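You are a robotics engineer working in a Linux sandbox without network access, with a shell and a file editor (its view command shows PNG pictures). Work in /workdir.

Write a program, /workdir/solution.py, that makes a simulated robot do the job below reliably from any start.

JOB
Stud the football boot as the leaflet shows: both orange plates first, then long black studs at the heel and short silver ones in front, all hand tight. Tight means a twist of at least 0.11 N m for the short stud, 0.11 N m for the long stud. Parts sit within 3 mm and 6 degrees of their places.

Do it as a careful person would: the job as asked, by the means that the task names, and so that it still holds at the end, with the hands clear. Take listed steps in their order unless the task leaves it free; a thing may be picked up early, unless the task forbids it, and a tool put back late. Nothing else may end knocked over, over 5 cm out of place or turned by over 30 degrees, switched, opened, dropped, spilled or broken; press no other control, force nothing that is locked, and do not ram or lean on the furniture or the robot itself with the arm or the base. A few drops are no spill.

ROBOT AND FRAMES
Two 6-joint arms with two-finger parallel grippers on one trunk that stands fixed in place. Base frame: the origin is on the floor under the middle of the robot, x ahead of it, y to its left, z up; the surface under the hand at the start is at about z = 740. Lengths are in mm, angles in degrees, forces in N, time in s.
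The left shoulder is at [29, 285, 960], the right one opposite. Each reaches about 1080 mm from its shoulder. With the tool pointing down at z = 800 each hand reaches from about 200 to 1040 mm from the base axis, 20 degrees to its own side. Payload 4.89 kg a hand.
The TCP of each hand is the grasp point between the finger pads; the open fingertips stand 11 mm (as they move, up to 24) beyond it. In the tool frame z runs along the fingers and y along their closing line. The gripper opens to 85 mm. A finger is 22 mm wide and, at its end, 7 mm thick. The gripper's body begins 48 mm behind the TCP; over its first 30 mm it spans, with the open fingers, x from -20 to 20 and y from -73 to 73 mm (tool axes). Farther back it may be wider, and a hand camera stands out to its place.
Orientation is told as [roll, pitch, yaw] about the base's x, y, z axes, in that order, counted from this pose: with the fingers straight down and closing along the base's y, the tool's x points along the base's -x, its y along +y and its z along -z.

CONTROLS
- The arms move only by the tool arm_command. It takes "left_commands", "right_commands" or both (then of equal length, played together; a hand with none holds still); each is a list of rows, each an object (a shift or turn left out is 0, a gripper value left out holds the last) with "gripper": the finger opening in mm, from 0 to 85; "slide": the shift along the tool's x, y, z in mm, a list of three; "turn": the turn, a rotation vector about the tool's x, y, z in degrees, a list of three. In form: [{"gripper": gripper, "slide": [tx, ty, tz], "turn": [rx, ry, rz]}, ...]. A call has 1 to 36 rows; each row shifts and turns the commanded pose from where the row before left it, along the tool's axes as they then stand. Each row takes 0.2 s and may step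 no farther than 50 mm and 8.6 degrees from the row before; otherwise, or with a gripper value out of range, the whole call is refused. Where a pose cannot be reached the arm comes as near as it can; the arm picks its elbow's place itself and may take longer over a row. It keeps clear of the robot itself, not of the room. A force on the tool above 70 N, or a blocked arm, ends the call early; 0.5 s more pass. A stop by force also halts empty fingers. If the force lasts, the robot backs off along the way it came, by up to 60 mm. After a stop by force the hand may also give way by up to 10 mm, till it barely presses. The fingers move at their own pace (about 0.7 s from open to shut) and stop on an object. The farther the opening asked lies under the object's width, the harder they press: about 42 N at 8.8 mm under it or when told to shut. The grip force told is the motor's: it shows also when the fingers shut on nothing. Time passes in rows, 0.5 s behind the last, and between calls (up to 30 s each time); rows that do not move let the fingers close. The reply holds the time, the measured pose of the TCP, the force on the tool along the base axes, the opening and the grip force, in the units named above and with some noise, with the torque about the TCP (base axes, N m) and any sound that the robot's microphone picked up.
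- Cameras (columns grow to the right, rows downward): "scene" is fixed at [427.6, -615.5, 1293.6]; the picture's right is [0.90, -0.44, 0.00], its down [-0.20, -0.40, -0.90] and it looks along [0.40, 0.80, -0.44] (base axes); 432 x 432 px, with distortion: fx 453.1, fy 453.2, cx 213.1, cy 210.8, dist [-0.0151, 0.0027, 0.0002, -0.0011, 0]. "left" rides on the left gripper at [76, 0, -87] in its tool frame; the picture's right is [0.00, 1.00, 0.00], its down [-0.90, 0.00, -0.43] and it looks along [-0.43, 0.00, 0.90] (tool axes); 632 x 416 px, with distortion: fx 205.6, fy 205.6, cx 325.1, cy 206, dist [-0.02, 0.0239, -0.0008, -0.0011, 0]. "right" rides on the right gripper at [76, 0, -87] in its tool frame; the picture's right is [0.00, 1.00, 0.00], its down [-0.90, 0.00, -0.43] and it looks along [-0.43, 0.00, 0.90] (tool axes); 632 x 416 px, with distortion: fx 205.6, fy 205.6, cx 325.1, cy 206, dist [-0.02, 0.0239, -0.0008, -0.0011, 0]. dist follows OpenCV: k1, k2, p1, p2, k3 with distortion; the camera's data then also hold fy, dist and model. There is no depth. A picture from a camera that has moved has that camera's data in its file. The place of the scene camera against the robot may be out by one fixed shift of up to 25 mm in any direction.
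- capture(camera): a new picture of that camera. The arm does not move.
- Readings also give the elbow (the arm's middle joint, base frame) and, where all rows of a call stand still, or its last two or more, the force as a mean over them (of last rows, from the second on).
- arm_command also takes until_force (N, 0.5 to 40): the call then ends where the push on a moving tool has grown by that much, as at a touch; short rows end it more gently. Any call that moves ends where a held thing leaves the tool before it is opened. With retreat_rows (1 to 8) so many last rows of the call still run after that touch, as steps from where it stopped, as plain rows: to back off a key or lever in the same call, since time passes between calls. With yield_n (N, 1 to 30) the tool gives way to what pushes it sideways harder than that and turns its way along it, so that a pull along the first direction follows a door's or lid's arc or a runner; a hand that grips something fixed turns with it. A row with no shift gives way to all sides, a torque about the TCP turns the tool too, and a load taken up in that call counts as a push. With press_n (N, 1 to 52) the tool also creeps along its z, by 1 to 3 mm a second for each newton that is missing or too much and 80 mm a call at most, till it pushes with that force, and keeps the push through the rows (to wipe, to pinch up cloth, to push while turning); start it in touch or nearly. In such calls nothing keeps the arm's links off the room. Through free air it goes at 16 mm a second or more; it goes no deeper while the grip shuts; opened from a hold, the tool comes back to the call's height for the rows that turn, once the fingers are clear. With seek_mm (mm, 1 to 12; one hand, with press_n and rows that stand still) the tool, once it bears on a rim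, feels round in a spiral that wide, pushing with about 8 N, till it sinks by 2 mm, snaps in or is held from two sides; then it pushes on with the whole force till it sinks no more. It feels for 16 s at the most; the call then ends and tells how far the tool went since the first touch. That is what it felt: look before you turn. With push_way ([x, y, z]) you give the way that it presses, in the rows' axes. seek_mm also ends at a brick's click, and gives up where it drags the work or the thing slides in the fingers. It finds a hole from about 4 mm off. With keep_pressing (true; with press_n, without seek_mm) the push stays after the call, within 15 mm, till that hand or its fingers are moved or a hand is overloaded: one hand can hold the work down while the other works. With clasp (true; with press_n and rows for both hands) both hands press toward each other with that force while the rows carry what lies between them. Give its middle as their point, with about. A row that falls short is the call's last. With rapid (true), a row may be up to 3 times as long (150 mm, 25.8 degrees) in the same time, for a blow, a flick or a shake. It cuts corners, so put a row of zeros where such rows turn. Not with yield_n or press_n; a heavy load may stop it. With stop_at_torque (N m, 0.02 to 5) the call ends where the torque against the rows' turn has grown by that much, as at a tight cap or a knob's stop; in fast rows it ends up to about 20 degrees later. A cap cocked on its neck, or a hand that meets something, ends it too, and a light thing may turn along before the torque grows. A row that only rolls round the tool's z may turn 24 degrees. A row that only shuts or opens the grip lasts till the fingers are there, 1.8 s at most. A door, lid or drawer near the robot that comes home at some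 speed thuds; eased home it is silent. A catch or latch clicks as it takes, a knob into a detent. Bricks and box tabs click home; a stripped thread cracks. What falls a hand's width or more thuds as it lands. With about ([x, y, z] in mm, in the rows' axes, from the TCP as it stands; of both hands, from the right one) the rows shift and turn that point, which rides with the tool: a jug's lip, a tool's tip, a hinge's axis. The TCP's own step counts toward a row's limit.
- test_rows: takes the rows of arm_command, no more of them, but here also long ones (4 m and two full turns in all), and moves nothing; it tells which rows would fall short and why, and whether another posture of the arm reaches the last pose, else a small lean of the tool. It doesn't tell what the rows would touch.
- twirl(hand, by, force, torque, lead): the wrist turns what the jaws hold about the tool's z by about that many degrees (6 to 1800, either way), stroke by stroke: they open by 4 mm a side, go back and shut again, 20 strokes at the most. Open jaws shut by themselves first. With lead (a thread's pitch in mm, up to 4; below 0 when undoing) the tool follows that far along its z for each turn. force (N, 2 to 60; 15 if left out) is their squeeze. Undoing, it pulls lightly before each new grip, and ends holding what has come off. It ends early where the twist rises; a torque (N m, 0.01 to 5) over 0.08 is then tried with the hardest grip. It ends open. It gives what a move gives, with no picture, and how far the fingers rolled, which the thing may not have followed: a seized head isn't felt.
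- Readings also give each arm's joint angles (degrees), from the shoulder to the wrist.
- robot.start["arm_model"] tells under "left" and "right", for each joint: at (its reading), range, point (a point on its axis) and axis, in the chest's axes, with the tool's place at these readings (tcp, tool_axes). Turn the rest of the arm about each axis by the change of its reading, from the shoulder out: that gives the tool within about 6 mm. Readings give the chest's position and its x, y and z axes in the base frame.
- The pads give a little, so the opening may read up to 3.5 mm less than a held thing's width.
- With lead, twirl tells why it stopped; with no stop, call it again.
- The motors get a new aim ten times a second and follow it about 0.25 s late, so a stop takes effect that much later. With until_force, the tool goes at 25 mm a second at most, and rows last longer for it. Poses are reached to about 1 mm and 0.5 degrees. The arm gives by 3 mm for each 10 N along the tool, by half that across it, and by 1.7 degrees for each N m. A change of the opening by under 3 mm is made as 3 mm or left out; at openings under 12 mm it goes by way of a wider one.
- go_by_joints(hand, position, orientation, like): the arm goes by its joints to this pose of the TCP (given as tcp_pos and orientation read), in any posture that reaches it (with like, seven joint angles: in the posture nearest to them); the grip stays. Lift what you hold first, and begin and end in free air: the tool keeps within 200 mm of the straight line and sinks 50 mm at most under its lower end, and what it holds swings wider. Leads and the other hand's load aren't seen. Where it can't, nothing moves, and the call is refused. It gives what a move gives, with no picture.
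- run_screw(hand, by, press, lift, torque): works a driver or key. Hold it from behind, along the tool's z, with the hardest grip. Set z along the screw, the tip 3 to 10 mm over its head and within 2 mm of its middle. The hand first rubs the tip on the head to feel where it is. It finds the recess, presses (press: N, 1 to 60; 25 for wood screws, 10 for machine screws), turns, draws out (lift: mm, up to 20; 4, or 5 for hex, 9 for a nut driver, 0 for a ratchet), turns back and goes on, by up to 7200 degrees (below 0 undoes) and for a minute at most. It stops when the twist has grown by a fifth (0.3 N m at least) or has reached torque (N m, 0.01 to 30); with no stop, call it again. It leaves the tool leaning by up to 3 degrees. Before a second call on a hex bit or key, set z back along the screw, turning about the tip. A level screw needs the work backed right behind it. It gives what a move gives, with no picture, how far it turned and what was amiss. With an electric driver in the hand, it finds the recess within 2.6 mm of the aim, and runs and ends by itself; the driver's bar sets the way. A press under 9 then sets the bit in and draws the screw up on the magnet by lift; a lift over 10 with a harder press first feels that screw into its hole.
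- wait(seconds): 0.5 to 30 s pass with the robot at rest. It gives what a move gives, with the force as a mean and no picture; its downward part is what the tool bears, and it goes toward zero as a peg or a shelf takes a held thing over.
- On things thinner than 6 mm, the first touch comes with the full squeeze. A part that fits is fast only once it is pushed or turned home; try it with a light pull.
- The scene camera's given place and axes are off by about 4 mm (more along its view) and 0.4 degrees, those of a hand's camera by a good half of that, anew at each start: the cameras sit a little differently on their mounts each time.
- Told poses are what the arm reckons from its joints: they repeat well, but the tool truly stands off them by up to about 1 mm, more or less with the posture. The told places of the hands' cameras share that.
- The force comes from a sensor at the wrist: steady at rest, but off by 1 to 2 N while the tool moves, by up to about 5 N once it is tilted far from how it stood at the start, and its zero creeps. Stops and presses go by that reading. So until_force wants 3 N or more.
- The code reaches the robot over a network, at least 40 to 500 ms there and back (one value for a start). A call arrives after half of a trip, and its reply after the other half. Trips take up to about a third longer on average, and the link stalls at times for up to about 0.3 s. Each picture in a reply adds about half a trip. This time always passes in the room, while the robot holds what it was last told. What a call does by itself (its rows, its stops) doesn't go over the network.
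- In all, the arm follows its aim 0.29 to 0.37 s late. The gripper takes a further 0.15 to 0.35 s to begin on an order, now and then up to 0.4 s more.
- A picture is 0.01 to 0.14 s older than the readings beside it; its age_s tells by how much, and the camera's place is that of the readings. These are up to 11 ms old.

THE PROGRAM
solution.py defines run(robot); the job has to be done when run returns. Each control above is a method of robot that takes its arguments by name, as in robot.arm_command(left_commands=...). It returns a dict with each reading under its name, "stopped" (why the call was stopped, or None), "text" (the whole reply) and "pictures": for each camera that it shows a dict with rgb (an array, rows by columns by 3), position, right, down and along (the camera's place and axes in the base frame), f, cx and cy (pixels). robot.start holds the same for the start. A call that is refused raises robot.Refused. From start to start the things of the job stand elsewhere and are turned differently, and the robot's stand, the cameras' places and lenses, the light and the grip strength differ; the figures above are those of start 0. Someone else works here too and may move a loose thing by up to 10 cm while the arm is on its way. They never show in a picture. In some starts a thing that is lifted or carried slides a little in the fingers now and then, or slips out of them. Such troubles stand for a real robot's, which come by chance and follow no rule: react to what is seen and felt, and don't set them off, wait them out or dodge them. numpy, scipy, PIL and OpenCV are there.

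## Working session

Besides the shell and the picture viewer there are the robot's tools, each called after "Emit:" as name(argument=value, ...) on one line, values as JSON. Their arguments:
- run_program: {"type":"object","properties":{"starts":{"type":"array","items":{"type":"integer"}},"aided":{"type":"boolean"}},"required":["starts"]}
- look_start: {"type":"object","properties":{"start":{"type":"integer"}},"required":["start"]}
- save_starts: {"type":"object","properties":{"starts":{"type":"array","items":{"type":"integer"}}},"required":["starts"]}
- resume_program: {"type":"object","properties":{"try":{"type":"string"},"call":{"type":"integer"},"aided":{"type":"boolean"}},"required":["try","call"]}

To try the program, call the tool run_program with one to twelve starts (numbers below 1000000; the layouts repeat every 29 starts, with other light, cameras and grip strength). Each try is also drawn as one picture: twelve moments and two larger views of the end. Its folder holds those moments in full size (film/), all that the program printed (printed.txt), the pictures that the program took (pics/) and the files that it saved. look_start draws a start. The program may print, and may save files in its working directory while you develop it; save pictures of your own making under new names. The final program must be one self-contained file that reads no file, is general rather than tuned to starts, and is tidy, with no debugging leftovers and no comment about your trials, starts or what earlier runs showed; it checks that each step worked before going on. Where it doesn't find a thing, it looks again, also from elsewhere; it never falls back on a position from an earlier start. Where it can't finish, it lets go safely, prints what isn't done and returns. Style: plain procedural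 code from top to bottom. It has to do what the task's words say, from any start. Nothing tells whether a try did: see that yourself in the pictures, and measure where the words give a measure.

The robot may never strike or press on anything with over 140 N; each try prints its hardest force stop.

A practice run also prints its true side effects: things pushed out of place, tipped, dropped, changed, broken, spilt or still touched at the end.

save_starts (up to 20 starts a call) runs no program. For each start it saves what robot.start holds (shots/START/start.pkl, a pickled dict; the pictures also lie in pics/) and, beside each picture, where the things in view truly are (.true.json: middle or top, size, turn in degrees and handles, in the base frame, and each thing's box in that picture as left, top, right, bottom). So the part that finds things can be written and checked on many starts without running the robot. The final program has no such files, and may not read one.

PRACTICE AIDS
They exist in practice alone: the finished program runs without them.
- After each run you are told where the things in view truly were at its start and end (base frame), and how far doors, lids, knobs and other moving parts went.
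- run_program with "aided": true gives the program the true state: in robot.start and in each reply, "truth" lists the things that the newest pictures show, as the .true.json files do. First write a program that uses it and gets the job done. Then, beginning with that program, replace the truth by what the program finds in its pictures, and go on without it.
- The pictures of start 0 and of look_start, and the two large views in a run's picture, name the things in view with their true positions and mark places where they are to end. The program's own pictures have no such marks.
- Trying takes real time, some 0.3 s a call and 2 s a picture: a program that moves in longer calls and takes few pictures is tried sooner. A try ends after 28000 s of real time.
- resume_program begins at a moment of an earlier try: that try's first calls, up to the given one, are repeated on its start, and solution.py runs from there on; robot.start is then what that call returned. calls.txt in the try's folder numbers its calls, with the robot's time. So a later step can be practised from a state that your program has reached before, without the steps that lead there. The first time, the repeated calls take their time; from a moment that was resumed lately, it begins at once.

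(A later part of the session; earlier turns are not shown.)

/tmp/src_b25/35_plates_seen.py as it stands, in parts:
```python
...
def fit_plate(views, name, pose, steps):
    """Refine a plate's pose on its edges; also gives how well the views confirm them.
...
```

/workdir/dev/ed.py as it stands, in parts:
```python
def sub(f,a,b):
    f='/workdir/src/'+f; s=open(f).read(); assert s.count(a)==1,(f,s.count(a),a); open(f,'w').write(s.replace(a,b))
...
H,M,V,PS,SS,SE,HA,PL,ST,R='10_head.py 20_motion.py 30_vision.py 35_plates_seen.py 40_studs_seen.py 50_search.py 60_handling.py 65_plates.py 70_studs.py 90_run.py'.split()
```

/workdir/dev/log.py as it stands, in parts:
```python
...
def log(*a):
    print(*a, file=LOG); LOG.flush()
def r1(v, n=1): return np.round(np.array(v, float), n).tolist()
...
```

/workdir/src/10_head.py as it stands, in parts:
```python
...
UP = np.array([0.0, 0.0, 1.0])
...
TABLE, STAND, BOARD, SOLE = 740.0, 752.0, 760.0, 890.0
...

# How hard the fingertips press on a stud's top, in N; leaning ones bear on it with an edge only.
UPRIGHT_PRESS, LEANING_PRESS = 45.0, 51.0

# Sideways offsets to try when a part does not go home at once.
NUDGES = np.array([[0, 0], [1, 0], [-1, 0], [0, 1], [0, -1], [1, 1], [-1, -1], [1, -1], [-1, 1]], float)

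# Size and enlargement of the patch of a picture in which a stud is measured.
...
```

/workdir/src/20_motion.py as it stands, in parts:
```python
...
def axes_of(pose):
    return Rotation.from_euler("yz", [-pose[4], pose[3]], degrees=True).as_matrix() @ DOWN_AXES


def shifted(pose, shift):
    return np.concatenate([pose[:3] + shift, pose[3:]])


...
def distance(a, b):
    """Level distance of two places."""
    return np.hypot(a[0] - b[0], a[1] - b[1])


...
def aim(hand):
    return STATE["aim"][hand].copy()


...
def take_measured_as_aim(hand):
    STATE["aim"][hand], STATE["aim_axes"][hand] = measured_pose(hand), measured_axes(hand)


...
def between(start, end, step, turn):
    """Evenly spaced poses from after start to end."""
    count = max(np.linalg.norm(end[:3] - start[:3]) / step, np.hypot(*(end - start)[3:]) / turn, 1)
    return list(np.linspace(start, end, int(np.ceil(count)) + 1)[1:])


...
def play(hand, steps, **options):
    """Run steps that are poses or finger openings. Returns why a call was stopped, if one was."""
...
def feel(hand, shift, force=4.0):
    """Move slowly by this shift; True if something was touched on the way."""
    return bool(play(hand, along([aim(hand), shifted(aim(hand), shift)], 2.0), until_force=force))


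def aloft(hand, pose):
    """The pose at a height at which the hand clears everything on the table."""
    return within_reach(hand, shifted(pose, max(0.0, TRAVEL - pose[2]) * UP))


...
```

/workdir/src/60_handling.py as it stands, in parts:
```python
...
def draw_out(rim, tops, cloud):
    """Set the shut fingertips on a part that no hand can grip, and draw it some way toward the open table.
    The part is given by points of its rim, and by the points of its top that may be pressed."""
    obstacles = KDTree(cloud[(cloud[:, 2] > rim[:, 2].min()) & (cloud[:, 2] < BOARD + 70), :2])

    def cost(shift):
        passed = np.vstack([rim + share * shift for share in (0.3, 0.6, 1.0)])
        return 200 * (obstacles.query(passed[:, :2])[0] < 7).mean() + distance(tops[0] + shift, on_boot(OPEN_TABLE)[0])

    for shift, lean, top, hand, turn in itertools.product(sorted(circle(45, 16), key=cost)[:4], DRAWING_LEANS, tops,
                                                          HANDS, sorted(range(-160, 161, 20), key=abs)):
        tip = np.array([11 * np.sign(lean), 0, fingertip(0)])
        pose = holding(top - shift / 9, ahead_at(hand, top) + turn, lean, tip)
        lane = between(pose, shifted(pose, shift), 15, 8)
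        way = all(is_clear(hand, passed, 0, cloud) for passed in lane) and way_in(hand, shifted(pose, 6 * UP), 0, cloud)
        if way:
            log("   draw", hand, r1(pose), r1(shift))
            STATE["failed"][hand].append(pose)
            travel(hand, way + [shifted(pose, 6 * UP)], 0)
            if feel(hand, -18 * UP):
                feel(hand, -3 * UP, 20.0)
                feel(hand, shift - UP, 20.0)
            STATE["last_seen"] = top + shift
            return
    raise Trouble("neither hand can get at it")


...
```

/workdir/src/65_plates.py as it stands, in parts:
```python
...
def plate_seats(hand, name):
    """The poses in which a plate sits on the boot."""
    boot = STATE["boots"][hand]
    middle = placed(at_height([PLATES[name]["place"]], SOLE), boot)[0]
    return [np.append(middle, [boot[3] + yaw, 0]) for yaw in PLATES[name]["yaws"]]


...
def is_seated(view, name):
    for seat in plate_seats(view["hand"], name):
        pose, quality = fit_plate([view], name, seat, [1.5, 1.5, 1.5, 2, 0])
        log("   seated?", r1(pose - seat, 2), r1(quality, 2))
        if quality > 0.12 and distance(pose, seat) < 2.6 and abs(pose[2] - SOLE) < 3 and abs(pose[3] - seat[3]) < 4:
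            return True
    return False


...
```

```bash
cd /workdir && head -80 runs/040_start146/log.txt; ls runs/040_start146 | head -40; cat mkr.sh
```

```text
#1 t4.2 r n15  [420.2, -546.4, 1150.0] [-0.1, 0.0, 0.0] F [0.1, 0.3, 0.0] T [-0.04, 0.02, -0.01] g 85.1 0.1 
#2 t7.1 l n9  [700.0, 200.0, 1079.9] [0.3, -15.0, 0.1] F [-0.1, 0.3, 0.9] T [-0.05, 0.05, -0.03] g 85.1 0.1 
#3 t8.7 l n2  [700.0, 200.1, 1079.9] [0.2, -15.0, 0.1] F [0.0, 0.0, 0.9] T [0.0, 0.06, -0.03] g 85.1 0.1 
#4 capture left
#5 t14.3 l n19  [808.9, 281.5, 965.2] [-0.1, 0.2, 132.6] F [-0.2, -0.4, 0.1] T [0.04, -0.01, -0.01] g 85.1 0.0 
#6 t15.8 l n2  [808.8, 281.4, 945.4] [-0.1, 0.1, 132.5] F [-0.3, -0.3, -0.1] T [0.04, -0.04, 0.01] g 85.1 0.0 
#7 capture left
#8 t20.3 l n14  [858.8, 279.8, 965.2] [0.1, 0.1, 42.8] F [-0.7, -0.4, 0.3] T [0.05, -0.08, -0.01] g 85.1 0.0 
#9 t21.8 l n2  [858.5, 279.4, 944.8] [0.1, 0.1, 42.8] F [0.5, 0.5, 0.1] T [-0.07, 0.08, 0.01] g 85.1 0.1 
#10 capture left
#11 t26.3 l n14  [856.1, 230.5, 964.7] [-0.1, 0.0, -47.1] F [0.4, 0.4, 0.1] T [-0.07, 0.08, -0.01] g 85.1 0.0 
#12 t27.8 l n2  [856.8, 230.1, 944.9] [-0.2, 0.0, -47.1] F [0.0, 0.1, -0.1] T [-0.02, 0.03, 0.01] g 85.1 0.1 
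#13 capture left
#14 t32.3 l n14  [807.3, 231.8, 964.5] [0.0, -0.2, -137.0] F [0.1, 0.2, -0.1] T [-0.03, 0.04, 0.01] g 85.1 0.0 
#15 t33.8 l n2  [806.6, 232.5, 944.9] [0.0, -0.2, -137.0] F [0.0, 0.0, 0.2] T [-0.01, 0.0, -0.01] g 85.1 0.0 
#16 capture left
   boot [836.17, 201.0, -2.88, -90.34, 0.0, -0.12, -0.12] 0.64 [3.0, 3.0, 4.0, 4.0, 2.0, 3.3]
#17 t40.8 l n20  [419.9, 546.1, 1150.4] [0.0, 0.1, 0.1] F [0.4, -0.3, -0.1] T [0.05, 0.07, -0.01] g 85.1 0.0 
#18 t46.8 r n24  [695.4, 190.2, 965.1] [0.0, -0.2, 168.7] F [0.0, -0.4, -0.1] T [0.05, -0.01, 0.0] g 85.1 0.1 
#19 t48.3 r n2  [700.4, 193.4, 945.6] [0.0, -0.2, 168.7] F [0.3, -0.1, -0.1] T [0.01, 0.06, 0.0] g 85.1 0.1 
#20 capture right
#21 t52.9 r n14  [697.0, 189.5, 965.8] [0.0, -0.1, 78.6] F [0.3, -0.4, 0.2] T [0.05, 0.06, 0.0] g 85.1 0.1 
#22 t54.3 r n2  [701.3, 193.1, 945.8] [0.0, -0.1, 78.6] F [0.1, -0.2, 0.2] T [0.01, 0.02, 0.01] g 85.1 0.0 
#23 capture right
#24 t59.0 r n14  [724.1, 158.4, 965.2] [0.1, 0.0, -11.2] F [0.3, 0.2, -0.1] T [-0.04, 0.05, 0.0] g 85.1 0.1 
#25 t60.5 r n2  [729.5, 161.9, 945.0] [0.1, 0.0, -11.1] F [0.5, 0.2, 0.2] T [-0.03, 0.08, 0.0] g 85.1 0.1 
#26 capture right
#27 t65.0 r n14  [725.7, 157.4, 965.4] [0.0, 0.0, -101.2] F [0.2, -0.2, -0.6] T [0.03, 0.04, 0.0] g 85.1 0.1 
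#28 t66.5 r n2  [730.2, 161.2, 945.2] [0.0, 0.0, -101.2] F [0.3, -0.2, 0.3] T [0.0, 0.05, -0.01] g 85.1 0.1 
#29 capture right
   boot [836.97, 199.8, 1.0, -90.16, 0.0, -0.38, -0.38] 0.67 [1.0, 0.0, 2.0, 1.0, 4.0, 2.0]
#30 t73.4 r n22  [421.6, -547.2, 1149.3] [0.0, 0.0, 0.0] F [0.0, 0.8, -0.3] T [-0.12, 0.01, -0.02] g 85.1 0.2 
#31 t76.9 l n12  [777.9, 509.4, 999.8] [0.1, 0.2, 17.9] F [0.3, 0.5, -0.3] T [-0.08, 0.05, -0.01] g 85.1 0.1 
#32 t78.3 l n2  [777.7, 509.7, 1000.0] [0.1, 0.1, 17.9] F [0.0, 0.3, -0.3] T [-0.03, 0.01, 0.0] g 85.1 0.0 
#33 capture left
   plate forefoot [809.9, 529.9, 760.0, 249.8, 0.0] [810.2, 529.9, 759.0, 252.5, -1.0] 0.19
   seated? [-5.91, -4.78, -4.41, -8.5, 0.0] 0.02
   plan {'hand': 'left', 'name': 'forefoot', 'reverse': np.True_, 'offset': array([ 0. ,  0. , 30.9]), 'angle': np.float64(0.0)} [809.8, 529.7, 760.0, 252.2, 0.0]
#34 t83.9 l n9  [810.0, 529.7, 965.3] [0.1, 0.2, 72.3] F [0.0, -0.2, -0.3] T [0.03, 0.02, 0.0] g 85.1 0.1 
#35 t85.9 l n1  [810.0, 529.7, 965.4] [0.1, 0.2, 72.2] F [0.1, -0.1, 0.4] T [0.01, 0.04, 0.01] g 31.7 0.1 
#36 t88.4 l n7  [810.1, 529.6, 845.3] [0.1, 0.2, 72.2] F [-0.4, 0.4, 0.4] T [-0.05, -0.05, 0.01] g 31.7 0.1 
#37 t90.9 l n3 {'until_force': 12.0} [809.9, 529.5, 820.9] [0.1, 0.2, 72.2] F [-0.2, 0.2, 0.3] T [-0.04, -0.02, 0.01] g 31.7 0.1 
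#38 capture left
   plate forefoot [809.8, 529.7, 760.0, 252.2, 0.0] [811.2, 531.6, 758.4, 252.1, 1.2] 0.18
   refit forefoot [1.22, 1.41, 0.0, -0.25, 0.0] 0.18
#39 t94.2 l n3  [811.0, 531.5, 807.4] [0.1, 0.2, 72.2] F [0.3, -0.1, 0.1] T [0.02, 0.05, 0.02] g 31.7 0.1 
#40 t96.8 l n8 {'until_force': 4.0} [811.1, 530.9, 791.7] [0.1, 0.2, 72.2] F [0.4, 0.3, -0.1] T [-0.04, 0.08, 0.02] g 31.7 0.1 
#41 t98.7 l n1  [811.1, 531.1, 791.6] [0.1, 0.2, 71.7] F [0.6, 0.4, 0.2] T [-0.09, 0.1, 0.0] g 9.9 27.3 
#42 t100.4 l n3  [811.0, 531.1, 801.4] [0.1, 0.2, 71.7] F [0.4, 0.3, -0.9] T [-0.04, 0.08, -0.01] g 9.9 27.1 
#43 t104.6 l n19  [829.0, 273.6, 965.5] [0.0, -0.1, 85.7] F [0.6, -0.1, -0.4] T [0.01, 0.12, 0.01] g 0.0 21.4 STOP stopped in row 17 (left hand): the held thing left the tool; the commanded pose is now the measured one
    >> heard: thud
TROUBLE The forefoot plate stopped in row 17 (left hand): the held thing left the tool; the commanded pose is now the measured one
#44 t105.9 l n1  [829.0, 273.0, 965.4] [0.0, 0.0, 85.6] F [0.1, 0.1, -0.4] T [0.0, 0.05, 0.01] g 0.0 22.0 
#45 t107.2 l n1  [829.0, 273.0, 965.5] [0.0, 0.0, 85.6] F [0.4, 0.0, -0.5] T [0.01, 0.09, -0.01] g 0.0 21.7 
#46 t109.0 l n1  [829.0, 273.0, 965.5] [0.0, 0.0, 85.6] F [0.4, 0.0, -0.6] T [0.01, 0.09, -0.02] g 32.0 0.0 
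#47 t113.2 l n16  [419.9, 544.9, 1150.5] [0.0, 0.0, -0.1] F [0.8, -0.5, -0.1] T [0.08, 0.14, 0.0] g 32.0 0.0 
#48 t119.0 r n22  [706.2, 161.8, 998.7] [-0.2, 0.1, 33.3] F [-0.1, 0.0, -0.3] T [-0.01, -0.01, 0.0] g 85.1 0.0 
#49 t120.5 r n2  [706.2, 161.9, 999.1] [-0.2, 0.1, 33.3] F [-0.2, -0.1, -0.3] T [0.01, -0.03, -0.01] g 85.1 0.0 
#50 capture right
   plate forefoot [789.1, 243.9, 740.0, 29.8, 0.0] [785.3, 240.9, 753.5, 33.8, 11.0] 0.35
   seated? [-26.25, -15.0, 15.0, -2.0, 0.0] 0.02
   draw left [774.3, 210.1, 791.3, -6.1, 30.0] [-45.0, 0.0, 0.0]
#51 t129.5 r n22  [419.6, -545.8, 1150.0] [-0.2, -0.1, 0.0] F [0.5, 0.5, -0.3] T [-0.06, 0.08, -0.01] g 85.1 0.1 
#52 t133.6 l n15  [760.1, 211.6, 965.3] [0.1, -29.9, -6.0] F [0.4, 0.6, 0.9] T [-0.1, 0.15, -0.09] g 32.0 0.1 
#53 t135.4 l n1  [760.3, 211.6, 965.2] [0.0, -30.0, -5.9] F [0.4, 0.3, 0.9] T [-0.04, 0.14, -0.06] g 0.0 22.1 
#54 t137.9 l n7  [760.4, 211.9, 845.3] [0.0, -30.0, -5.9] F [0.6, 0.0, 1.1] T [0.0, 0.19, -0.04] g 0.0 21.3 
#55 t141.4 l n5 {'until_force': 12.0} [774.2, 210.8, 797.2] [0.0, -30.0, -5.9] F [0.1, 0.2, 0.7] T [-0.03, 0.08, -0.05] g 0.0 22.2 
#56 t144.3 l n9 {'until_force': 4.0} [774.2, 210.6, 780.6] [0.0, -30.1, -5.9] F [0.3, -0.2, 2.8] T [0.01, 0.11, -0.03] g 0.0 22.1 
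#57 t150.4 l n25  [419.3, 544.6, 1151.1] [0.2, 0.0, 0.1] F [0.7, -0.6, -0.4] T [0.07, 0.12, -0.01] g 0.0 22.1 
#58 t156.2 r n23  [624.4, 241.2, 999.9] [0.0, -0.1, 40.8] F [0.2, -0.1, -0.1] T [0.0, 0.03, -0.01] g 85.1 0.1 
#59 t157.6 r n2  [624.6, 240.8, 1000.3] [0.0, -0.1, 40.8] F [0.3, -0.1, -0.1] T [0.0, 0.04, -0.02] g 85.1 0.0 
#60 capture right
   plate forefoot [779.1, 240.0, 760.0, 29.8, 0.0] [783.2, 240.0, 756.2, 33.6, 9.5] 0.35
   seated? [0.0, 10.5, 1.5, 0.0, 0.0] 0.02
   draw left [771.4, 210.6, 791.3, 14.0, 30.0] [-45.0, 0.0, 0.0]
#61 t167.1 r n23  [419.7, -546.4, 1150.1] [-0.1, -0.2, 0.2] F [0.0, 0.0, -0.5] T [-0.01, 0.02, 0.0] g 85.1 0.2 
#62 t171.1 l n15  [757.8, 207.1, 965.8] [-0.2, -30.0, 13.9] F [-0.1, 0.2, 0.8] T [-0.06, 0.07, -0.05] g 0.0 22.0 
#63 t173.6 l n7  [758.6, 207.1, 846.6] [-0.2, -30.1, 13.9] F [0.3, -0.2, 0.7] T [-0.01, 0.12, -0.02] g 0.0 21.6 
#64 t177.3 l n5 {'until_force': 12.0} [772.1, 210.6, 798.7] [-0.2, -30.1, 13.9] F [0.2, -0.2, 0.5] T [0.01, 0.07, -0.03] g 0.0 21.5 
#65 t180.2 l n9 {'until_force': 4.0} [772.2, 210.6, 780.8] [-0.2, -30.1, 13.9] F [0.1, -0.2, 0.9] T [0.0, 0.09, -0.01] g 0.0 21.9 
calls.txt
film
film.png
log.txt
pics
printed.txt
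solution.py
v_004.pkl
v_004.png
v_007.pkl
v_007.png
v_010.pkl
v_010.png
v_013.pkl
v_013.png
v_016.pkl
v_016.png
v_020.pkl
v_020.png
v_023.pkl
v_023.png
v_026.pkl
v_026.png
v_029.pkl
v_029.png
v_033.pkl
v_033.png
v_038.pkl
v_038.png
v_050.pkl
v_050.png
v_060.pkl
v_060.png
v_069.pkl
v_069.png
v_078.pkl
v_078.png
v_087.pkl
v_087.png
v_096.pkl
#!/bin/bash
# resume build: mkr.sh try call
cd /workdir; cat src/*.py dev/log.py > solution.py
cat >> solution.py <<P
def run(robot):
    import pickle, base64, zlib
    rec = pickle.loads(zlib.decompress(base64.b64decode("$(python3 -c "
import pickle,base64,zlib
r=pickle.load(open('runs/$1/v_%03d.pkl'%$2,'rb')); r['state'].pop('overview',0); print(base64.b64encode(zlib.compress(pickle.dumps({'state':r['state'],'reply':r['reply']}))).decode())")")))
    STATE.update(rec["state"], reply=rec["reply"], robot=Logged(robot)); STATE["robot"].n = $2
    note_boot(STATE["boot"])
    global persist
    _persist = persist
    def persist(what, step, *a):
        if a and a[0] in STATE["done"]: STATE["done"].remove(a[0]); return True
        if len(STATE["done"]) >= ${3:-99}: raise Enough()
        return _persist(what, step, *a)
    try:
        do_steps()
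        for hand in HANDS: park(hand)
    except Enough:
        print("dev limit")
    log("END")
P
python3 -c "import ast;ast.parse(open('solution.py').read())"
```

View /workdir/runs/040_start146/v_060.png

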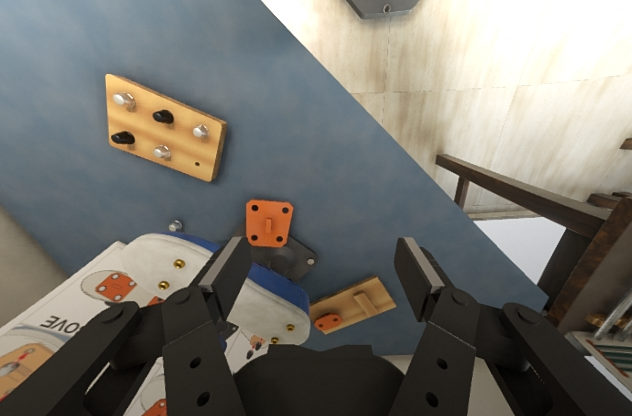

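```bash
cd /workdir && sed -n 80,220p runs/040_start146/log.txt | grep -v "^#.* n[12][0-9] " | cut -c1-220
```

```text
#65 t180.2 l n9 {'until_force': 4.0} [772.2, 210.6, 780.8] [-0.2, -30.1, 13.9] F [0.1, -0.2, 0.9] T [0.0, 0.09, -0.01] g 0.0 21.9 
#68 t193.3 r n2  [624.7, 241.0, 1000.0] [-0.1, 0.1, 40.6] F [0.2, -0.2, 0.3] T [0.02, 0.03, -0.01] g 85.1 0.0 
#69 capture right
   plate forefoot [779.1, 240.0, 760.0, 39.8, 0.0] [784.0, 240.2, 754.8, 33.6, 10.0] 0.36
   seated? [1.5, 10.5, 0.38, 0.0, 0.0] 0.02
   draw right [771.2, 210.5, 791.3, 13.6, 30.0] [-45.0, 0.0, 0.0]
#70 t199.3 r n8  [756.7, 207.6, 965.3] [0.1, -29.9, 13.9] F [0.2, 1.2, -1.3] T [-0.11, -0.07, -0.05] g 85.1 0.0 
#71 t201.6 r n1  [756.7, 207.6, 965.7] [0.0, -30.0, 13.7] F [0.1, 0.6, -0.6] T [-0.05, -0.03, -0.02] g 0.0 20.1 
#72 t204.1 r n7  [757.3, 206.8, 845.6] [0.0, -30.0, 13.7] F [0.4, 0.6, -0.7] T [-0.02, -0.01, 0.0] g 0.0 20.0 
#73 t207.7 r n5 {'until_force': 12.0} [770.2, 210.2, 797.5] [0.0, -30.0, 13.7] F [0.1, 0.9, -0.8] T [-0.09, -0.04, -0.02] g 0.0 19.7 
#74 t210.5 r n9 {'until_force': 4.0} [770.0, 209.7, 780.2] [0.0, -30.0, 13.7] F [0.2, 0.1, 0.7] T [-0.08, -0.01, -0.03] g 0.0 19.5 
#76 t217.6 r n1  [625.9, 242.4, 998.9] [0.0, 0.0, 40.6] F [0.6, -0.1, 0.0] T [0.01, 0.09, -0.01] g 84.8 0.0 
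#77 t219.1 r n2  [625.0, 240.9, 1000.9] [0.0, 0.0, 40.6] F [0.3, 0.1, -0.4] T [0.0, 0.05, -0.01] g 84.8 0.1 
#78 capture right
   plate forefoot [779.1, 240.0, 760.0, 29.8, 0.0] [783.5, 240.4, 755.4, 33.6, 9.8] 0.36
   seated? [1.69, 10.69, 0.19, 0.0, 0.0] 0.02
   draw right [770.8, 211.7, 791.3, -6.4, 30.0] [-45.0, 0.0, 0.0]
#80 t227.9 r n1  [756.5, 213.0, 965.9] [0.1, -30.3, -6.5] F [0.2, 0.6, -1.4] T [-0.09, -0.08, -0.05] g 0.0 20.4 
#81 t230.3 r n7  [756.6, 213.0, 845.8] [0.0, -30.3, -6.5] F [0.3, 0.3, -0.4] T [-0.03, -0.01, 0.0] g 0.0 19.6 
#82 t234.0 r n5 {'until_force': 12.0} [770.5, 210.9, 797.8] [0.0, -30.3, -6.5] F [0.0, 0.7, -1.2] T [-0.1, -0.09, -0.04] g 0.0 19.3 
#83 t237.1 r n9 {'until_force': 4.0} [770.7, 211.1, 781.6] [0.0, -30.3, -6.5] F [-0.8, -0.3, 1.4] T [-0.09, -0.04, -0.04] g 0.0 20.2 
#85 t244.3 r n1  [626.2, 241.0, 999.1] [0.3, 0.5, 40.8] F [0.9, -0.2, -0.1] T [0.03, 0.13, -0.02] g 84.8 0.0 
#86 t245.7 r n2  [624.5, 241.3, 1000.1] [0.0, -0.2, 40.8] F [0.7, -0.2, -0.6] T [0.04, 0.1, -0.02] g 84.8 0.0 
#87 capture right
   plate forefoot [779.1, 240.0, 760.0, 39.8, 0.0] [782.8, 240.8, 755.4, 34.0, 9.2] 0.35
   seated? [1.88, 10.5, 0.38, -0.5, 0.0] 0.02
   draw left [752.3, 248.9, 791.3, -3.1, 30.0] [-45.0, 0.0, 0.0]
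#90 t261.1 l n7  [738.3, 249.3, 845.3] [-0.1, -29.9, -2.9] F [0.5, 0.2, 1.0] T [-0.03, 0.16, -0.04] g 0.0 21.3 
#91 t264.6 l n5 {'until_force': 12.0} [751.5, 249.0, 796.9] [-0.1, -29.9, -2.9] F [0.3, 0.3, 1.3] T [-0.04, 0.15, -0.06] g 0.0 21.9 
#92 t267.6 l n9 {'until_force': 4.0} [752.2, 248.6, 781.4] [-0.1, -30.1, -2.9] F [0.3, 0.2, 4.5] T [-0.01, 0.18, -0.05] g 0.0 21.8 
#95 t280.6 r n2  [624.3, 241.2, 1000.6] [-0.1, 0.0, 40.7] F [0.0, -0.3, -0.7] T [0.04, 0.01, -0.02] g 84.8 0.0 
#96 capture right
   plate forefoot [779.1, 240.0, 760.0, 29.8, 0.0] [783.0, 240.5, 755.5, 33.8, 9.5] 0.36
   seated? [1.88, 10.31, 0.56, -0.75, 0.0] 0.02
   draw left [752.6, 249.5, 791.3, -23.1, 30.0] [-45.0, 0.0, 0.0]
#99 t296.1 l n7  [739.7, 255.7, 845.6] [0.0, -30.0, -23.1] F [1.2, 1.2, 0.7] T [-0.14, 0.22, -0.12] g 0.0 21.7 
#100 t299.6 l n5 {'until_force': 12.0} [751.8, 250.1, 796.9] [0.0, -30.0, -23.1] F [0.9, 1.1, 0.9] T [-0.12, 0.2, -0.11] g 0.0 22.1 
#101 t302.8 l n9 {'until_force': 4.0} [751.8, 250.0, 781.9] [0.0, -30.0, -23.1] F [0.3, 0.9, 1.2] T [-0.09, 0.13, -0.09] g 0.0 22.0 STOP stopped in row 9 (left hand): the force on the tool changed by as much as was asked
#102 t304.3 l n2 {'until_force': 20.0} [751.8, 249.9, 781.7] [0.0, -30.3, -23.1] F [-1.1, 0.9, 6.2] T [-0.11, 0.02, -0.07] g 0.0 21.3 
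#106 t323.2 r n2  [624.6, 241.2, 1000.3] [-0.2, -0.1, 40.8] F [0.1, 0.1, -0.4] T [-0.01, 0.01, -0.02] g 84.8 0.1 
#107 capture right
   plate forefoot [779.1, 240.0, 760.0, 39.8, 0.0] [782.8, 240.3, 755.2, 33.8, 9.5] 0.35
   seated? [1.88, 10.5, 0.38, 0.0, 0.0] 0.02
   draw left [752.4, 247.8, 791.3, 16.9, 30.0] [-45.0, 0.0, 0.0]
#110 t338.8 l n7  [739.1, 243.5, 845.4] [0.2, -30.0, 17.0] F [0.4, -0.5, 0.8] T [0.03, 0.14, 0.03] g 0.0 21.6 
#111 t342.4 l n5 {'until_force': 12.0} [752.7, 247.2, 797.4] [0.2, -30.0, 17.0] F [0.8, -0.1, 1.0] T [-0.05, 0.19, 0.0] g 0.0 22.1 
#112 t345.2 l n9 {'until_force': 4.0} [752.9, 247.3, 779.7] [0.2, -30.0, 17.0] F [0.2, -0.2, 0.3] T [0.0, 0.08, 0.0] g 0.0 21.1 
#115 t358.2 r n2  [625.5, 241.0, 1000.1] [0.3, -0.1, 40.9] F [0.2, 0.1, -0.3] T [0.0, 0.03, -0.01] g 84.8 0.1 
#116 capture right
   plate forefoot [779.1, 240.0, 760.0, 29.8, 0.0] [782.7, 240.5, 755.2, 33.8, 9.0] 0.35
   seated? [8.25, -6.0, 1.12, 2.0, 0.0] 0.01
   draw left [752.7, 250.3, 791.3, -43.1, 30.0] [-45.0, 0.0, 0.0]
#119 t373.6 l n7  [742.3, 259.7, 845.3] [0.1, -30.0, -43.2] F [1.0, 2.2, 0.7] T [-0.27, 0.18, -0.18] g 0.0 22.1 
#120 t377.2 l n5 {'until_force': 12.0} [752.7, 250.4, 797.2] [0.1, -30.0, -43.1] F [0.9, 2.1, 0.7] T [-0.24, 0.16, -0.17] g 0.0 21.8 
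#121 t380.0 l n9 {'until_force': 4.0} [752.6, 250.4, 781.6] [0.2, -30.2, -43.2] F [0.5, 1.8, 4.4] T [-0.29, 0.12, -0.18] g 0.0 21.5 
#124 t393.4 r n2  [625.4, 240.8, 1001.6] [-0.3, 0.0, 40.7] F [0.1, -0.1, 0.3] T [0.02, 0.02, -0.02] g 84.8 0.1 
#125 capture right
   plate forefoot [779.1, 240.0, 760.0, 29.8, 0.0] [783.6, 240.3, 754.0, 33.8, 10.0] 0.36
   seated? [4.12, 10.12, -1.88, -0.5, 0.0] 0.02
   draw left [752.7, 246.7, 791.3, 36.9, 30.0] [-45.0, 0.0, 0.0]
#128 t409.4 l n7  [740.8, 237.3, 846.2] [-0.2, -29.8, 36.8] F [-0.1, -0.1, 0.4] T [-0.03, 0.04, -0.02] g 0.0 21.9 
#129 t413.0 l n5 {'until_force': 12.0} [751.8, 245.6, 797.5] [-0.2, -29.7, 36.8] F [-0.1, -0.4, 0.5] T [-0.01, 0.04, 0.01] g 0.0 21.6 
#130 t415.8 l n9 {'until_force': 4.0} [752.0, 245.5, 780.0] [-0.2, -29.7, 36.8] F [0.5, -0.1, 0.4] T [-0.04, 0.13, 0.01] g 0.0 21.6 
#133 t430.0 r n2  [625.4, 241.5, 1000.9] [0.0, 0.2, 40.7] F [0.4, 0.1, 0.0] T [-0.01, 0.04, -0.02] g 84.8 0.1 
#134 capture right
   plate forefoot [779.1, 240.0, 760.0, 39.8, 0.0] [782.5, 240.3, 755.2, 33.8, 9.5] 0.35
   seated? [1.5, 10.5, 0.0, 0.0, 0.0] 0.02
   draw right [752.5, 246.8, 791.3, 36.1, 30.0] [-45.0, 0.0, 0.0]
#135 t436.3 r n6  [741.2, 238.2, 966.2] [-0.1, -29.9, 36.2] F [0.1, 1.4, -1.2] T [-0.1, -0.08, -0.05] g 84.8 0.0 
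#136 t438.6 r n1  [741.5, 238.0, 966.2] [-0.1, -29.9, 36.2] F [0.1, 1.3, -1.3] T [-0.09, -0.08, -0.03] g 0.0 21.4 
#137 t441.1 r n7  [740.8, 239.0, 845.4] [-0.1, -29.9, 36.3] F [0.1, 1.0, -0.5] T [-0.08, -0.03, -0.01] g 0.0 21.9 
#138 t444.7 r n5 {'until_force': 12.0} [751.7, 246.8, 798.0] [-0.1, -29.9, 36.2] F [0.1, 0.9, -0.5] T [-0.07, -0.01, -0.01] g 0.0 22.4 
#139 t447.5 r n9 {'until_force': 4.0} [751.8, 247.2, 780.1] [-0.1, -29.9, 36.2] F [-0.2, 1.2, -0.3] T [-0.11, -0.04, -0.04] g 0.0 21.4 
#141 t454.0 r n1  [625.4, 241.2, 1000.9] [0.0, 0.0, 40.7] F [0.4, 0.6, -0.3] T [-0.08, 0.07, -0.01] g 84.8 0.0 
#142 t455.4 r n2  [625.4, 241.2, 1001.0] [0.0, 0.0, 40.7] F [0.6, 0.5, -0.3] T [-0.06, 0.09, -0.01] g 84.8 0.1 
#143 capture right
   plate forefoot [779.1, 240.0, 760.0, 39.8, 0.0] [783.6, 240.2, 754.1, 33.7, 9.8] 0.35
   seated? [2.62, 10.12, -0.38, 0.0, 0.0] 0.02
   draw right [752.4, 247.4, 791.3, 16.1, 30.0] [-45.0, 0.0, 0.0]
#144 t461.7 r n7  [738.8, 244.2, 965.6] [-0.1, -29.9, 16.2] F [0.0, 1.0, -0.6] T [-0.1, -0.05, -0.07] g 84.8 0.1 
#145 t463.9 r n1  [738.9, 244.0, 965.7] [-0.1, -29.9, 16.2] F [-0.2, 1.1, -0.8] T [-0.11, -0.09, -0.07] g 0.0 21.5 
#146 t466.4 r n7  [739.2, 243.9, 846.1] [-0.1, -29.9, 16.2] F [0.3, 1.2, -0.7] T [-0.12, -0.02, -0.05] g 0.0 21.8 
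#147 t470.0 r n5 {'until_force': 12.0} [752.3, 247.3, 798.2] [-0.1, -29.9, 16.2] F [0.1, 1.2, -1.0] T [-0.13, -0.07, -0.06] g 0.0 21.7 
#148 t472.9 r n9 {'until_force': 4.0} [751.5, 248.0, 780.1] [-0.2, -29.9, 16.2] F [0.5, 1.0, -0.2] T [-0.1, 0.05, -0.03] g 0.0 22.0 
#150 t479.7 r n1  [625.0, 241.7, 1001.4] [0.1, 0.1, 40.7] F [0.3, 0.1, 0.0] T [-0.01, 0.04, -0.01] g 84.8 0.0 
#151 t481.2 r n2  [625.0, 241.7, 1001.4] [0.1, 0.1, 40.7] F [0.4, 0.3, 0.0] T [-0.03, 0.05, -0.01] g 84.8 0.0 
#152 capture right
   plate forefoot [779.1, 240.0, 760.0, 29.8, 0.0] [783.2, 240.5, 754.5, 33.8, 9.5] 0.35
   seated? [1.5, 10.5, 0.0, 0.0, 0.0] 0.02
   draw right [752.2, 248.6, 791.3, -3.9, 30.0] [-45.0, 0.0, 0.0]
#153 t487.9 r n9  [737.6, 249.4, 966.5] [0.1, -29.9, -3.9] F [0.5, 1.0, -1.0] T [-0.12, -0.03, -0.09] g 84.8 0.0 
#154 t490.2 r n1  [737.6, 249.5, 966.6] [0.1, -30.0, -3.9] F [0.4, 0.8, -1.0] T [-0.09, -0.03, -0.08] g 0.0 16.9 
#155 t492.8 r n7  [738.6, 249.4, 844.8] [0.1, -30.0, -3.9] F [0.5, 1.0, -0.2] T [-0.14, 0.03, -0.07] g 0.0 16.5 
#156 t496.3 r n5 {'until_force': 12.0} [752.5, 248.4, 796.3] [0.1, -29.9, -3.9] F [0.6, 1.0, -1.0] T [-0.13, -0.01, -0.06] g 0.0 16.5 
#157 t499.3 r n9 {'until_force': 4.0} [752.1, 248.7, 782.9] [0.1, -30.0, -3.9] F [-0.1, 1.0, -0.4] T [-0.09, -0.05, -0.04] g 0.0 17.0 STOP stopped in row 9 (right hand): the force on the tool changed by as much as was as
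#158 t500.8 r n2 {'until_force': 20.0} [752.2, 249.0, 782.7] [0.2, -30.2, -3.9] F [-0.5, 0.7, 3.5] T [-0.14, -0.08, -0.06] g 0.0 16.3 
#161 t513.6 r n1  [626.2, 242.3, 999.9] [0.2, 0.1, 40.7] F [0.8, 0.1, -0.1] T [0.0, 0.12, -0.01] g 85.1 0.2 
#162 t515.0 r n2  [625.1, 240.6, 999.9] [-0.2, 0.0, 40.7] F [0.2, 0.8, 0.3] T [-0.09, 0.02, -0.01] g 85.1 0.1 
#163 capture right
   plate forefoot [779.1, 240.0, 760.0, 29.8, 0.0] [783.0, 239.8, 755.5, 33.8, 9.5] 0.36
   seated? [0.38, 10.5, 2.25, -0.5, 0.0] 0.02
   draw left [770.7, 210.2, 791.3, -166.0, -30.0] [-45.0, 0.0, 0.0]
#166 t534.1 l n7  [756.2, 205.9, 845.7] [0.3, 29.8, -166.0] F [0.9, 0.8, 0.3] T [-0.14, 0.15, -0.08] g 0.0 22.6 
#167 t537.6 l n5 {'until_force': 12.0} [769.5, 208.8, 797.5] [0.3, 29.8, -166.0] F [0.7, -0.2, 0.9] T [-0.02, 0.17, -0.01] g 0.0 21.5 
#168 t540.5 l n9 {'until_force': 4.0} [769.8, 208.7, 779.8] [0.3, 29.8, -166.0] F [0.0, 0.5, 1.1] T [-0.09, 0.1, -0.06] g 0.0 22.4 
#169 t548.3 l n34  [419.1, 544.6, 1150.9] [0.1, 0.3, 0.1] F [1.2, 0.9, 0.0] T [-0.14, 0.22, 0.01] g 0.0 21.8 
#171 t555.4 r n2  [625.0, 240.9, 999.9] [0.1, -0.3, 40.5] F [0.6, 0.0, 0.0] T [0.01, 0.08, -0.01] g 85.1 0.1 
#172 capture right
```

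```bash
cd /workdir && cat src/70_studs*; cat dev/ed.py
```

```text
# ---------------------------------------------------------------- fitting the studs

def socket_of(hand, number):
    return placed(at_height(SOCKETS[[number]], MOUTH), STATE["boots"][hand])[0]


def turning_arc(hand, point, lean, offset, cloud):
    """The longest run of poses, in the sense that tightens, in which the hand can circle a point that
    has this offset in the tool frame. At its two ends there is also room to open the fingers."""
    yaws = ahead_at(hand, point) + np.linspace(164, -164, 43)
    poses = [holding(point, yaw, lean, offset) for yaw in yaws]
    runs = itertools.groupby(poses, lambda pose: is_clear(hand, pose, WIDTH["short"], cloud))
    arc = max([list(stretch) for clear, stretch in runs if clear], key=len, default=[])
    for end in (0, -1):
        while arc and clearance(hand, arc[end], STROKE_OPENING + 3, cloud) < 6.5:
            arc.pop(end)
    return arc


def span(arc):
    return arc[0][3] - arc[-1][3] if arc else 0.0


def middle_of(arc, count):
    return arc[max(0, (len(arc) - count) // 2):][:count]


def starting_arc(hold, number, cloud):
    """The arc through which the held stud can be turned on its socket."""
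    if abs(hold["angle"]) > 27:
        return []
    point = socket_of(hold["hand"], number) + (THREAD_LENGTH - 0.5) * UP
    return turning_arc(hold["hand"], point, hold["angle"], hold["offset"], cloud)


def stud_holds(hand, kind, stud, ground):
    """Ways to hold a resting stud, for its socket or only for putting it down elsewhere. Each has its
    cost, whether it is meant for the socket, the hand, its pose, and the stud's pose once it is squeezed."""
    axis = upright(*stud[3:])
    point, ahead = stud[:3] + 2 * axis, ahead_at(hand, stud)
    yaws = list(ahead + np.arange(-165, 166, 15.0))
    if stud[4] % 180:
        yaws += [wrap(stud[3], ahead), wrap(stud[3] + 180, ahead)]
    for yaw, lean in itertools.product(yaws, range(-56, 41, 8)):
        tilt = np.degrees(np.arctan2(-axis @ heading(yaw), axis[2]))
        askew, angle = np.degrees(np.arcsin(abs(axis @ heading(yaw + 90)))), wrap(lean - tilt)
        part = np.append(point - 2 * upright(yaw, tilt), [yaw, tilt])
        rest, put_lean = staging_tilt(angle)
        cost = (0.6 * abs(angle) + 0.4 * abs(lean) + 3 * max(0, abs(lean) - 32) + 2 * askew
                + 0.02 * abs(yaw - ahead) + 3 * (hand != STATE["overview"]["hand"]))
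        uses = [(False, 75 + rest, [])] if askew < 50 else []
        if askew < 50 and rest <= LEANING:
            uses.append((False, 60 + rest, [(put_lean, 8.0 if rest else 4.8)]))
        if askew < 20 and abs(angle) <= 25:
            uses.append((True, 0, [(angle, 3.0)]))
        for (direct, extra, put), across in itertools.product(uses, (0, 3.5, -3.5, 7, -7)):
            offset = pad_offset(kind, across, (lean, point[2] - ground - 1.7), *put)
            beyond = offset[2] - fingertip(WIDTH[kind])
            if beyond < (4 if abs(angle) < 35 else -2):
                yield (cost + extra + 3 * max(beyond, -4) + abs(across), direct, hand,
                       holding(point, yaw, lean, offset), part)


def plan_stud(kind, number, stud, ground, cloud):
    """The best hold on a stud, the stud's pose in line with it, and the way there; or None."""
    choices = [choice for hand in HANDS for choice in stud_holds(hand, kind, stud, ground)]
    boot_cloud, spans = fixed_cloud(), {}
    for _, direct, hand, pose, part in sorted(choices, key=lambda choice: choice[0]):
        hold = hold_of(hand, kind, pose, part)
        key = (hand, round(hold["angle"] / 2), *hold["offset"].round())
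        if spans.get(key, 360) < 90 and direct:
            continue
        way = way_in(hand, pose, OPENING[kind], cloud)
        if way and direct:
            spans[key] = span(starting_arc(hold, number, boot_cloud))
        if way and (not direct or spans[key] >= 90):
            log("   plan", r1(_), direct, hand, r1(pose), r1(part), r1(hold["offset"]), r1(spans.get(key, 0)))
            return hold, part, way
    return None


def has_caught(hand):
    """Whether the held stud stays down when the hand pulls lightly."""
    pose, height = aim(hand), reading(hand, "tcp_pos")[2]
    play(hand, [shifted(pose, pull * UP) for pull in (2.0, 4.0, 4.0, 4.0)])
    log("   pull", r1(reading(hand, "ft_force")), r1(reading(hand, "tcp_pos")[2] - height, 2))
    return reading(hand, "tcp_pos")[2] - height < 1.5


def start_thread(number):
    """Set the held stud on its socket and turn it till the thread catches; False if the hand can't."""
    hand, kind = STATE["hold"]["hand"], STATE["hold"]["name"]
    arc = middle_of(starting_arc(STATE["hold"], number, fixed_cloud()), 13)
    if span(arc) < 55:
        return False
    travel(hand, [shifted(arc[0], HOVER * UP)])
    for height, nudge in zip((24, 11, 11, 11, 11), NUDGES):
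        above = np.append(1.8 * nudge, height)
        arrive(hand, shifted(arc[0], above))
        if not feel(hand, -(height + 7) * UP) or not grips(hand, kind) or aim(hand)[2] > arc[0][2] + 6:
            raise Trouble("it does not meet its socket")
        shift = aim(hand)[:3] - arc[0][:3] - 1.2 * UP
        log("   touch", r1(shift, 2))
        stopped = play(hand, [shifted(pose, shift) for pose in arc])
        STATE["turned"][number] = arc[0][3] - aim(hand)[3]
        if has_caught(hand) or not grips(hand, kind):
            log("   caught", STATE["turned"][number])
            let_go(hand, STROKE_OPENING + 3)
            return True
        move(hand, shifted(aim(hand), 8 * UP))
        del STATE["turned"][number]
        if stopped:
            raise Trouble(stopped)
        move(hand, *[shifted(pose, 11 * UP) for pose in arc[::-1]])
    raise Trouble("its thread does not catch")


def working_arc(number, height, offset_at, wanted):
    """The hand and the arc for turning about a point above a socket: as upright as can be had, and as long
    as wanted. The point's offset in the tool frame is given as a function of the hand's lean."""
    cloud, choices = fixed_cloud(), []
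    for lean in (0, 6, 12, 18, 24, 30):
        for hand in HANDS:
            arc = turning_arc(hand, socket_of(hand, number) + height * UP, lean, offset_at(lean), cloud)
            choices.append((min(span(arc), 2 * wanted) - 2 * lean + 20 * (aim(hand)[2] < TRAVEL), hand, arc))
        _, hand, arc = max(choices, key=lambda choice: choice[0] - 999 * (span(choice[2]) < 50))
        if span(arc) >= wanted:
            break
    if span(arc) < 50:
        raise Trouble("neither hand can turn it there")
    return hand, arc


def run_in(number, kind):
    """Turn a started stud in by its flange, stroke by stroke, till it is snug or its thread should be used up."""
    tip = fingertip(WIDTH[kind])
    hand, arc = working_arc(number, 6, lambda lean: np.array([min(lean, 6), 0, tip - 1.2 - lean / 20]), 150)
    travel(hand, [shifted(arc[0], 24 * UP)], STROKE_OPENING + 3)
    bumps = 0
    while bumps < 4 and len(arc) > 3:
        arrive(hand, shifted(arc[0], 10 * UP))
        if feel(hand, -10 * UP, 5.0):
            move(hand, shifted(arc[0], 10 * UP))
            arc, bumps = arc[2:], bumps + 1
            continue
        play(hand, [0.0])
        if not grips(hand, kind):
            let_go(hand, STROKE_OPENING)
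            break
        left = THREAD_TURN - STATE["turned"][number]
        stroke = [pose for pose in arc if arc[0][3] - pose[3] < left + 30]
        stroke = stroke[1:] if arc[0][4] else between(stroke[0], stroke[-1], 1, 23.5)
        last = left < span(arc) + 100
        limit = (SNUG if last else STIFF) + arc[0][4] / 200
        stopped = play(hand, stroke, stop_at_torque=limit) or not grips(hand, kind)
        let_go(hand, STROKE_OPENING)
        STATE["turned"][number] += arc[0][3] - aim(hand)[3]
        log("   turned", r1(STATE["turned"][number]), bool(stopped))
        if STATE["turned"][number] > THREAD_TURN - (100 if stopped else 0) or stopped and not last:
            break
        back = [shifted(pose, 10 * UP) for pose in [arc[0], *stroke][::-1] if pose[3] > aim(hand)[3] - 4]
        if play(hand, along([aim(hand), shifted(aim(hand), 10 * UP), back[0]], 10) + back[1:]):
            raise Trouble("the hand was held up on its way back")


def twist_on(hand, point):
    """The torque in N m that the hand feels about an upright line through this point."""
    lever = (reading(hand, "tcp_pos") - point) / 1000
    return (reading(hand, "ft_torque") + np.cross(lever, reading(hand, "ft_force")))[2]


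def press_home(number, kind):
    """Press the shut fingertips on a stud's top and turn it, which twists harder than a pinch can.
    Gives how far the stud stood above its seat, and the twist that it bore over the last steps."""
    hand, arc = working_arc(number, STUD_LENGTH[kind], lambda lean: np.array([9.0 * (lean > 0), 0, fingertip(0)]), 60)
    socket = socket_of(hand, number)
    arc = middle_of(arc, 8)
    travel(hand, [shifted(arc[0], 18 * UP)], 0)
    arrive(hand, shifted(arc[0], 10 * UP))
    idle = twist_on(hand, socket)
    touched = feel(hand, -17 * UP)
    proud = aim(hand)[2] - arc[0][2]
    if not touched or proud > THREAD_LENGTH + 1.5:
        del STATE["turned"][number]
        raise Trouble("it is not in its socket")
    steps, twists = along([shifted(pose, proud * UP) for pose in arc], 1, 2.7), []
    press = {"press_n": LEANING_PRESS if arc[0][4] else UPRIGHT_PRESS, "keep_pressing": True,
             "push_way": (-UP @ axes_of(arc[0])).round(4).tolist()}
    for rows in [[aim(hand)] * 4, steps[:-12]] + [steps[first:][:2] for first in range(-12, 0, 2)]:
        if play(hand, rows, **press):
            twists = [idle]
            break
        twists.append(twist_on(hand, socket))
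    play(hand, along([aim(hand), shifted(aim(hand), 32 * UP)], 8))
    take_measured_as_aim(hand)
    log("   twists", r1(twists, 2), r1(idle, 3), r1(twist_on(hand, socket), 3), "proud", r1(proud, 2), "lean", arc[0][4])
    return proud, np.median(twists[-5:]) - (idle + twist_on(hand, socket)) / 2


def tighten(number, kind):
    """Turn a started stud in till it is down on its plate and bears the full twist."""
    for _ in range(6):
        run_in(number, kind)
        proud, twist = press_home(number, kind)
        log("   twist", r1(twist, 3), r1(STATE["turned"][number]))
        if proud < 1.6 and twist >= TIGHT:
            print("The %s stud in socket %d bears %.2f N m." % (kind, number + 1, twist))
            return True
        STATE["turned"][number] = THREAD_TURN - max(50 if twist > SNUG else 300, 360 * (proud - 1) / THREAD_PITCH)
    raise Trouble("it does not come tight")


def fit_stud_to_boot(number, kind):
    """One round of work on a stud; True once it is tight in its socket."""
    if number not in STATE["turned"]:
        stud, ground, cloud = find_stud(kind)
        if stud[4] == STANDING and np.linalg.norm(stud[:3] - socket_of("left", number)) < 6:
            STATE["turned"][number] = 0.0
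            return False
        plan = plan_stud(kind, number, stud, ground, cloud)
        if not plan:
            middle = stud_middle(kind, stud)
            STATE["no_stud"].append(middle)
            draw_out(middle + circle(9, 8), middle + [9 * UP], cloud)
            STATE["no_stud"].pop()
            return False
        hold, part, way = plan
        take(hold, stud, part, way, cloud)
        lift(hold["hand"])
        if not start_thread(number):
            set_down()
            return False
    return tighten(number, kind)
def sub(f,a,b):
    f='/workdir/src/'+f; s=open(f).read(); assert s.count(a)==1,(f,s.count(a),a); open(f,'w').write(s.replace(a,b))
def fn(f,name,new):
    import re
    f='/workdir/src/'+f; s=open(f).read(); i=s.index('def %s('%name); m=re.search(r'\n\n\n(?=\S)',s[i:]); j=i+m.start() if m else len(s.rstrip())
    if new.strip(): s=s[:i]+new.strip('\n')+s[j:]
    else: s=s[:i]+s[j:].lstrip('\n')
    open(f,'w').write(s.rstrip()+'\n')
H,M,V,PS,SS,SE,HA,PL,ST,R='10_head.py 20_motion.py 30_vision.py 35_plates_seen.py 40_studs_seen.py 50_search.py 60_handling.py 65_plates.py 70_studs.py 90_run.py'.split()
```

```bash
cd /workdir && cp -r src /tmp/src_b26 && python3 - <<'E'
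exec(open('dev/ed.py').read())
sub(HA,'''            if feel(hand, -18 * UP):
                feel(hand, -3 * UP, 20.0)
                feel(hand, shift - UP, 20.0)
''','''            if feel(hand, (TABLE - top[2] - 6) * UP):
                start = aim(hand)
                play(hand, [start] * 2 + between(start, shifted(start, shift), 2, 1), **pressing(start, DRAWING_PRESS))
                take_measured_as_aim(hand)
''')
sub(M,'''def aloft(hand, pose):''','''def pressing(pose, force):
    """The options of a call in which the hand, starting from this pose, keeps pushing straight down."""
    return {"press_n": force, "push_way": (-UP @ axes_of(pose)).round(4).tolist()}


def aloft(hand, pose):''')
sub(ST,'''    press = {"press_n": LEANING_PRESS if arc[0][4] else UPRIGHT_PRESS, "keep_pressing": True,
             "push_way": (-UP @ axes_of(arc[0])).round(4).tolist()}
''','''    press = pressing(arc[0], LEANING_PRESS if arc[0][4] else UPRIGHT_PRESS)
''')
sub(ST,"if play(hand, rows, **press):","if play(hand, rows, keep_pressing=True, **press):")
sub(H,'''# How hard the fingertips press on a stud's top, in N; leaning ones bear on it with an edge only.
UPRIGHT_PRESS, LEANING_PRESS = 45.0, 51.0
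''','''# How hard the fingertips press on a stud's top, in N; leaning ones bear on it with an edge only.
UPRIGHT_PRESS, LEANING_PRESS = 45.0, 51.0

# How hard they press on a loose part to draw it along the table, in N.
DRAWING_PRESS = 9.0
''')
sub(PL,'''    for seat in plate_seats(view["hand"], name):
        pose, quality = fit_plate([view], name, seat, [1.5, 1.5, 1.5, 2, 0])
        log("   seated?", r1(pose - seat, 2), r1(quality, 2))
        if quality > 0.12 and distance(pose, seat) < 2.6 and abs(pose[2] - SOLE) < 3 and abs(pose[3] - seat[3]) < 4:
''','''    for seat in plate_seats(view["hand"], name):
        pose, quality = fit_plate([view], name, seat, [1.5, 1.5, 1.5, 2, 0])
        log("   seated?", r1(pose - seat, 2), r1(quality, 2))
        if quality > 0.12 and distance(pose, seat) < 2.6 and -4 < pose[2] - SOLE < 3 and abs(pose[3] - seat[3]) < 4:
''')
E
./mkr.sh 040_start146 50 2
```

```text
(no output)
```

Emit:
resume_program(try="040_start146", call=50)

```text
start 146: the program ran to its end; ended at 404 s after 112 calls; force stops 0; side effects: none; picture: runs/041_start146/film.png
truly, at the start (base frame, mm): forefoot plate middle [812.0, 530.0, 768.0], turned -107.0 degrees; heel plate middle [911.0, 501.0, 762.0], turned -107.0 degrees; short stud middle [711.0, 75.0, 765.0], turned -72.0 degrees; short stud middle [741.0, -20.0, 765.0], turned -72.0 degrees; short stud middle [907.0, 110.0, 750.0], turned 22.0 degrees; short stud middle [778.0, 44.0, 765.0], turned -72.0 degrees; long stud middle [726.0, 27.0, 768.0], turned -72.0 degrees; long stud middle [793.0, -4.0, 768.0], turned -72.0 degrees
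truly, at the end (base frame, mm): forefoot plate middle [836.0, 200.0, 898.0], turned -90.0 degrees; heel plate middle [839.0, 345.0, 893.0], turned -90.0 degrees; short stud middle [711.0, 75.0, 765.0], turned -72.0 degrees; short stud middle [741.0, -20.0, 765.0], turned -72.0 degrees; short stud middle [907.0, 110.0, 750.0], turned 22.0 degrees; short stud middle [778.0, 44.0, 765.0], turned -72.0 degrees; long stud middle [726.0, 27.0, 768.0], turned -72.0 degrees; long stud middle [793.0, -4.0, 768.0], turned -72.0 degrees; plate rest middle [855.0, 518.0, 750.0], turned -107.0 degrees; boot leaflet middle [1116.0, 247.0, 873.0], turned -90.0 degrees; stud holder middle [752.0, 35.0, 750.0], turned -72.0 degrees
The heel plate: the fingers missed it.
The heel plate: stopped in row 3 (left hand): the held thing left the tool; the commanded pose is now the measured one.
dev limit
```

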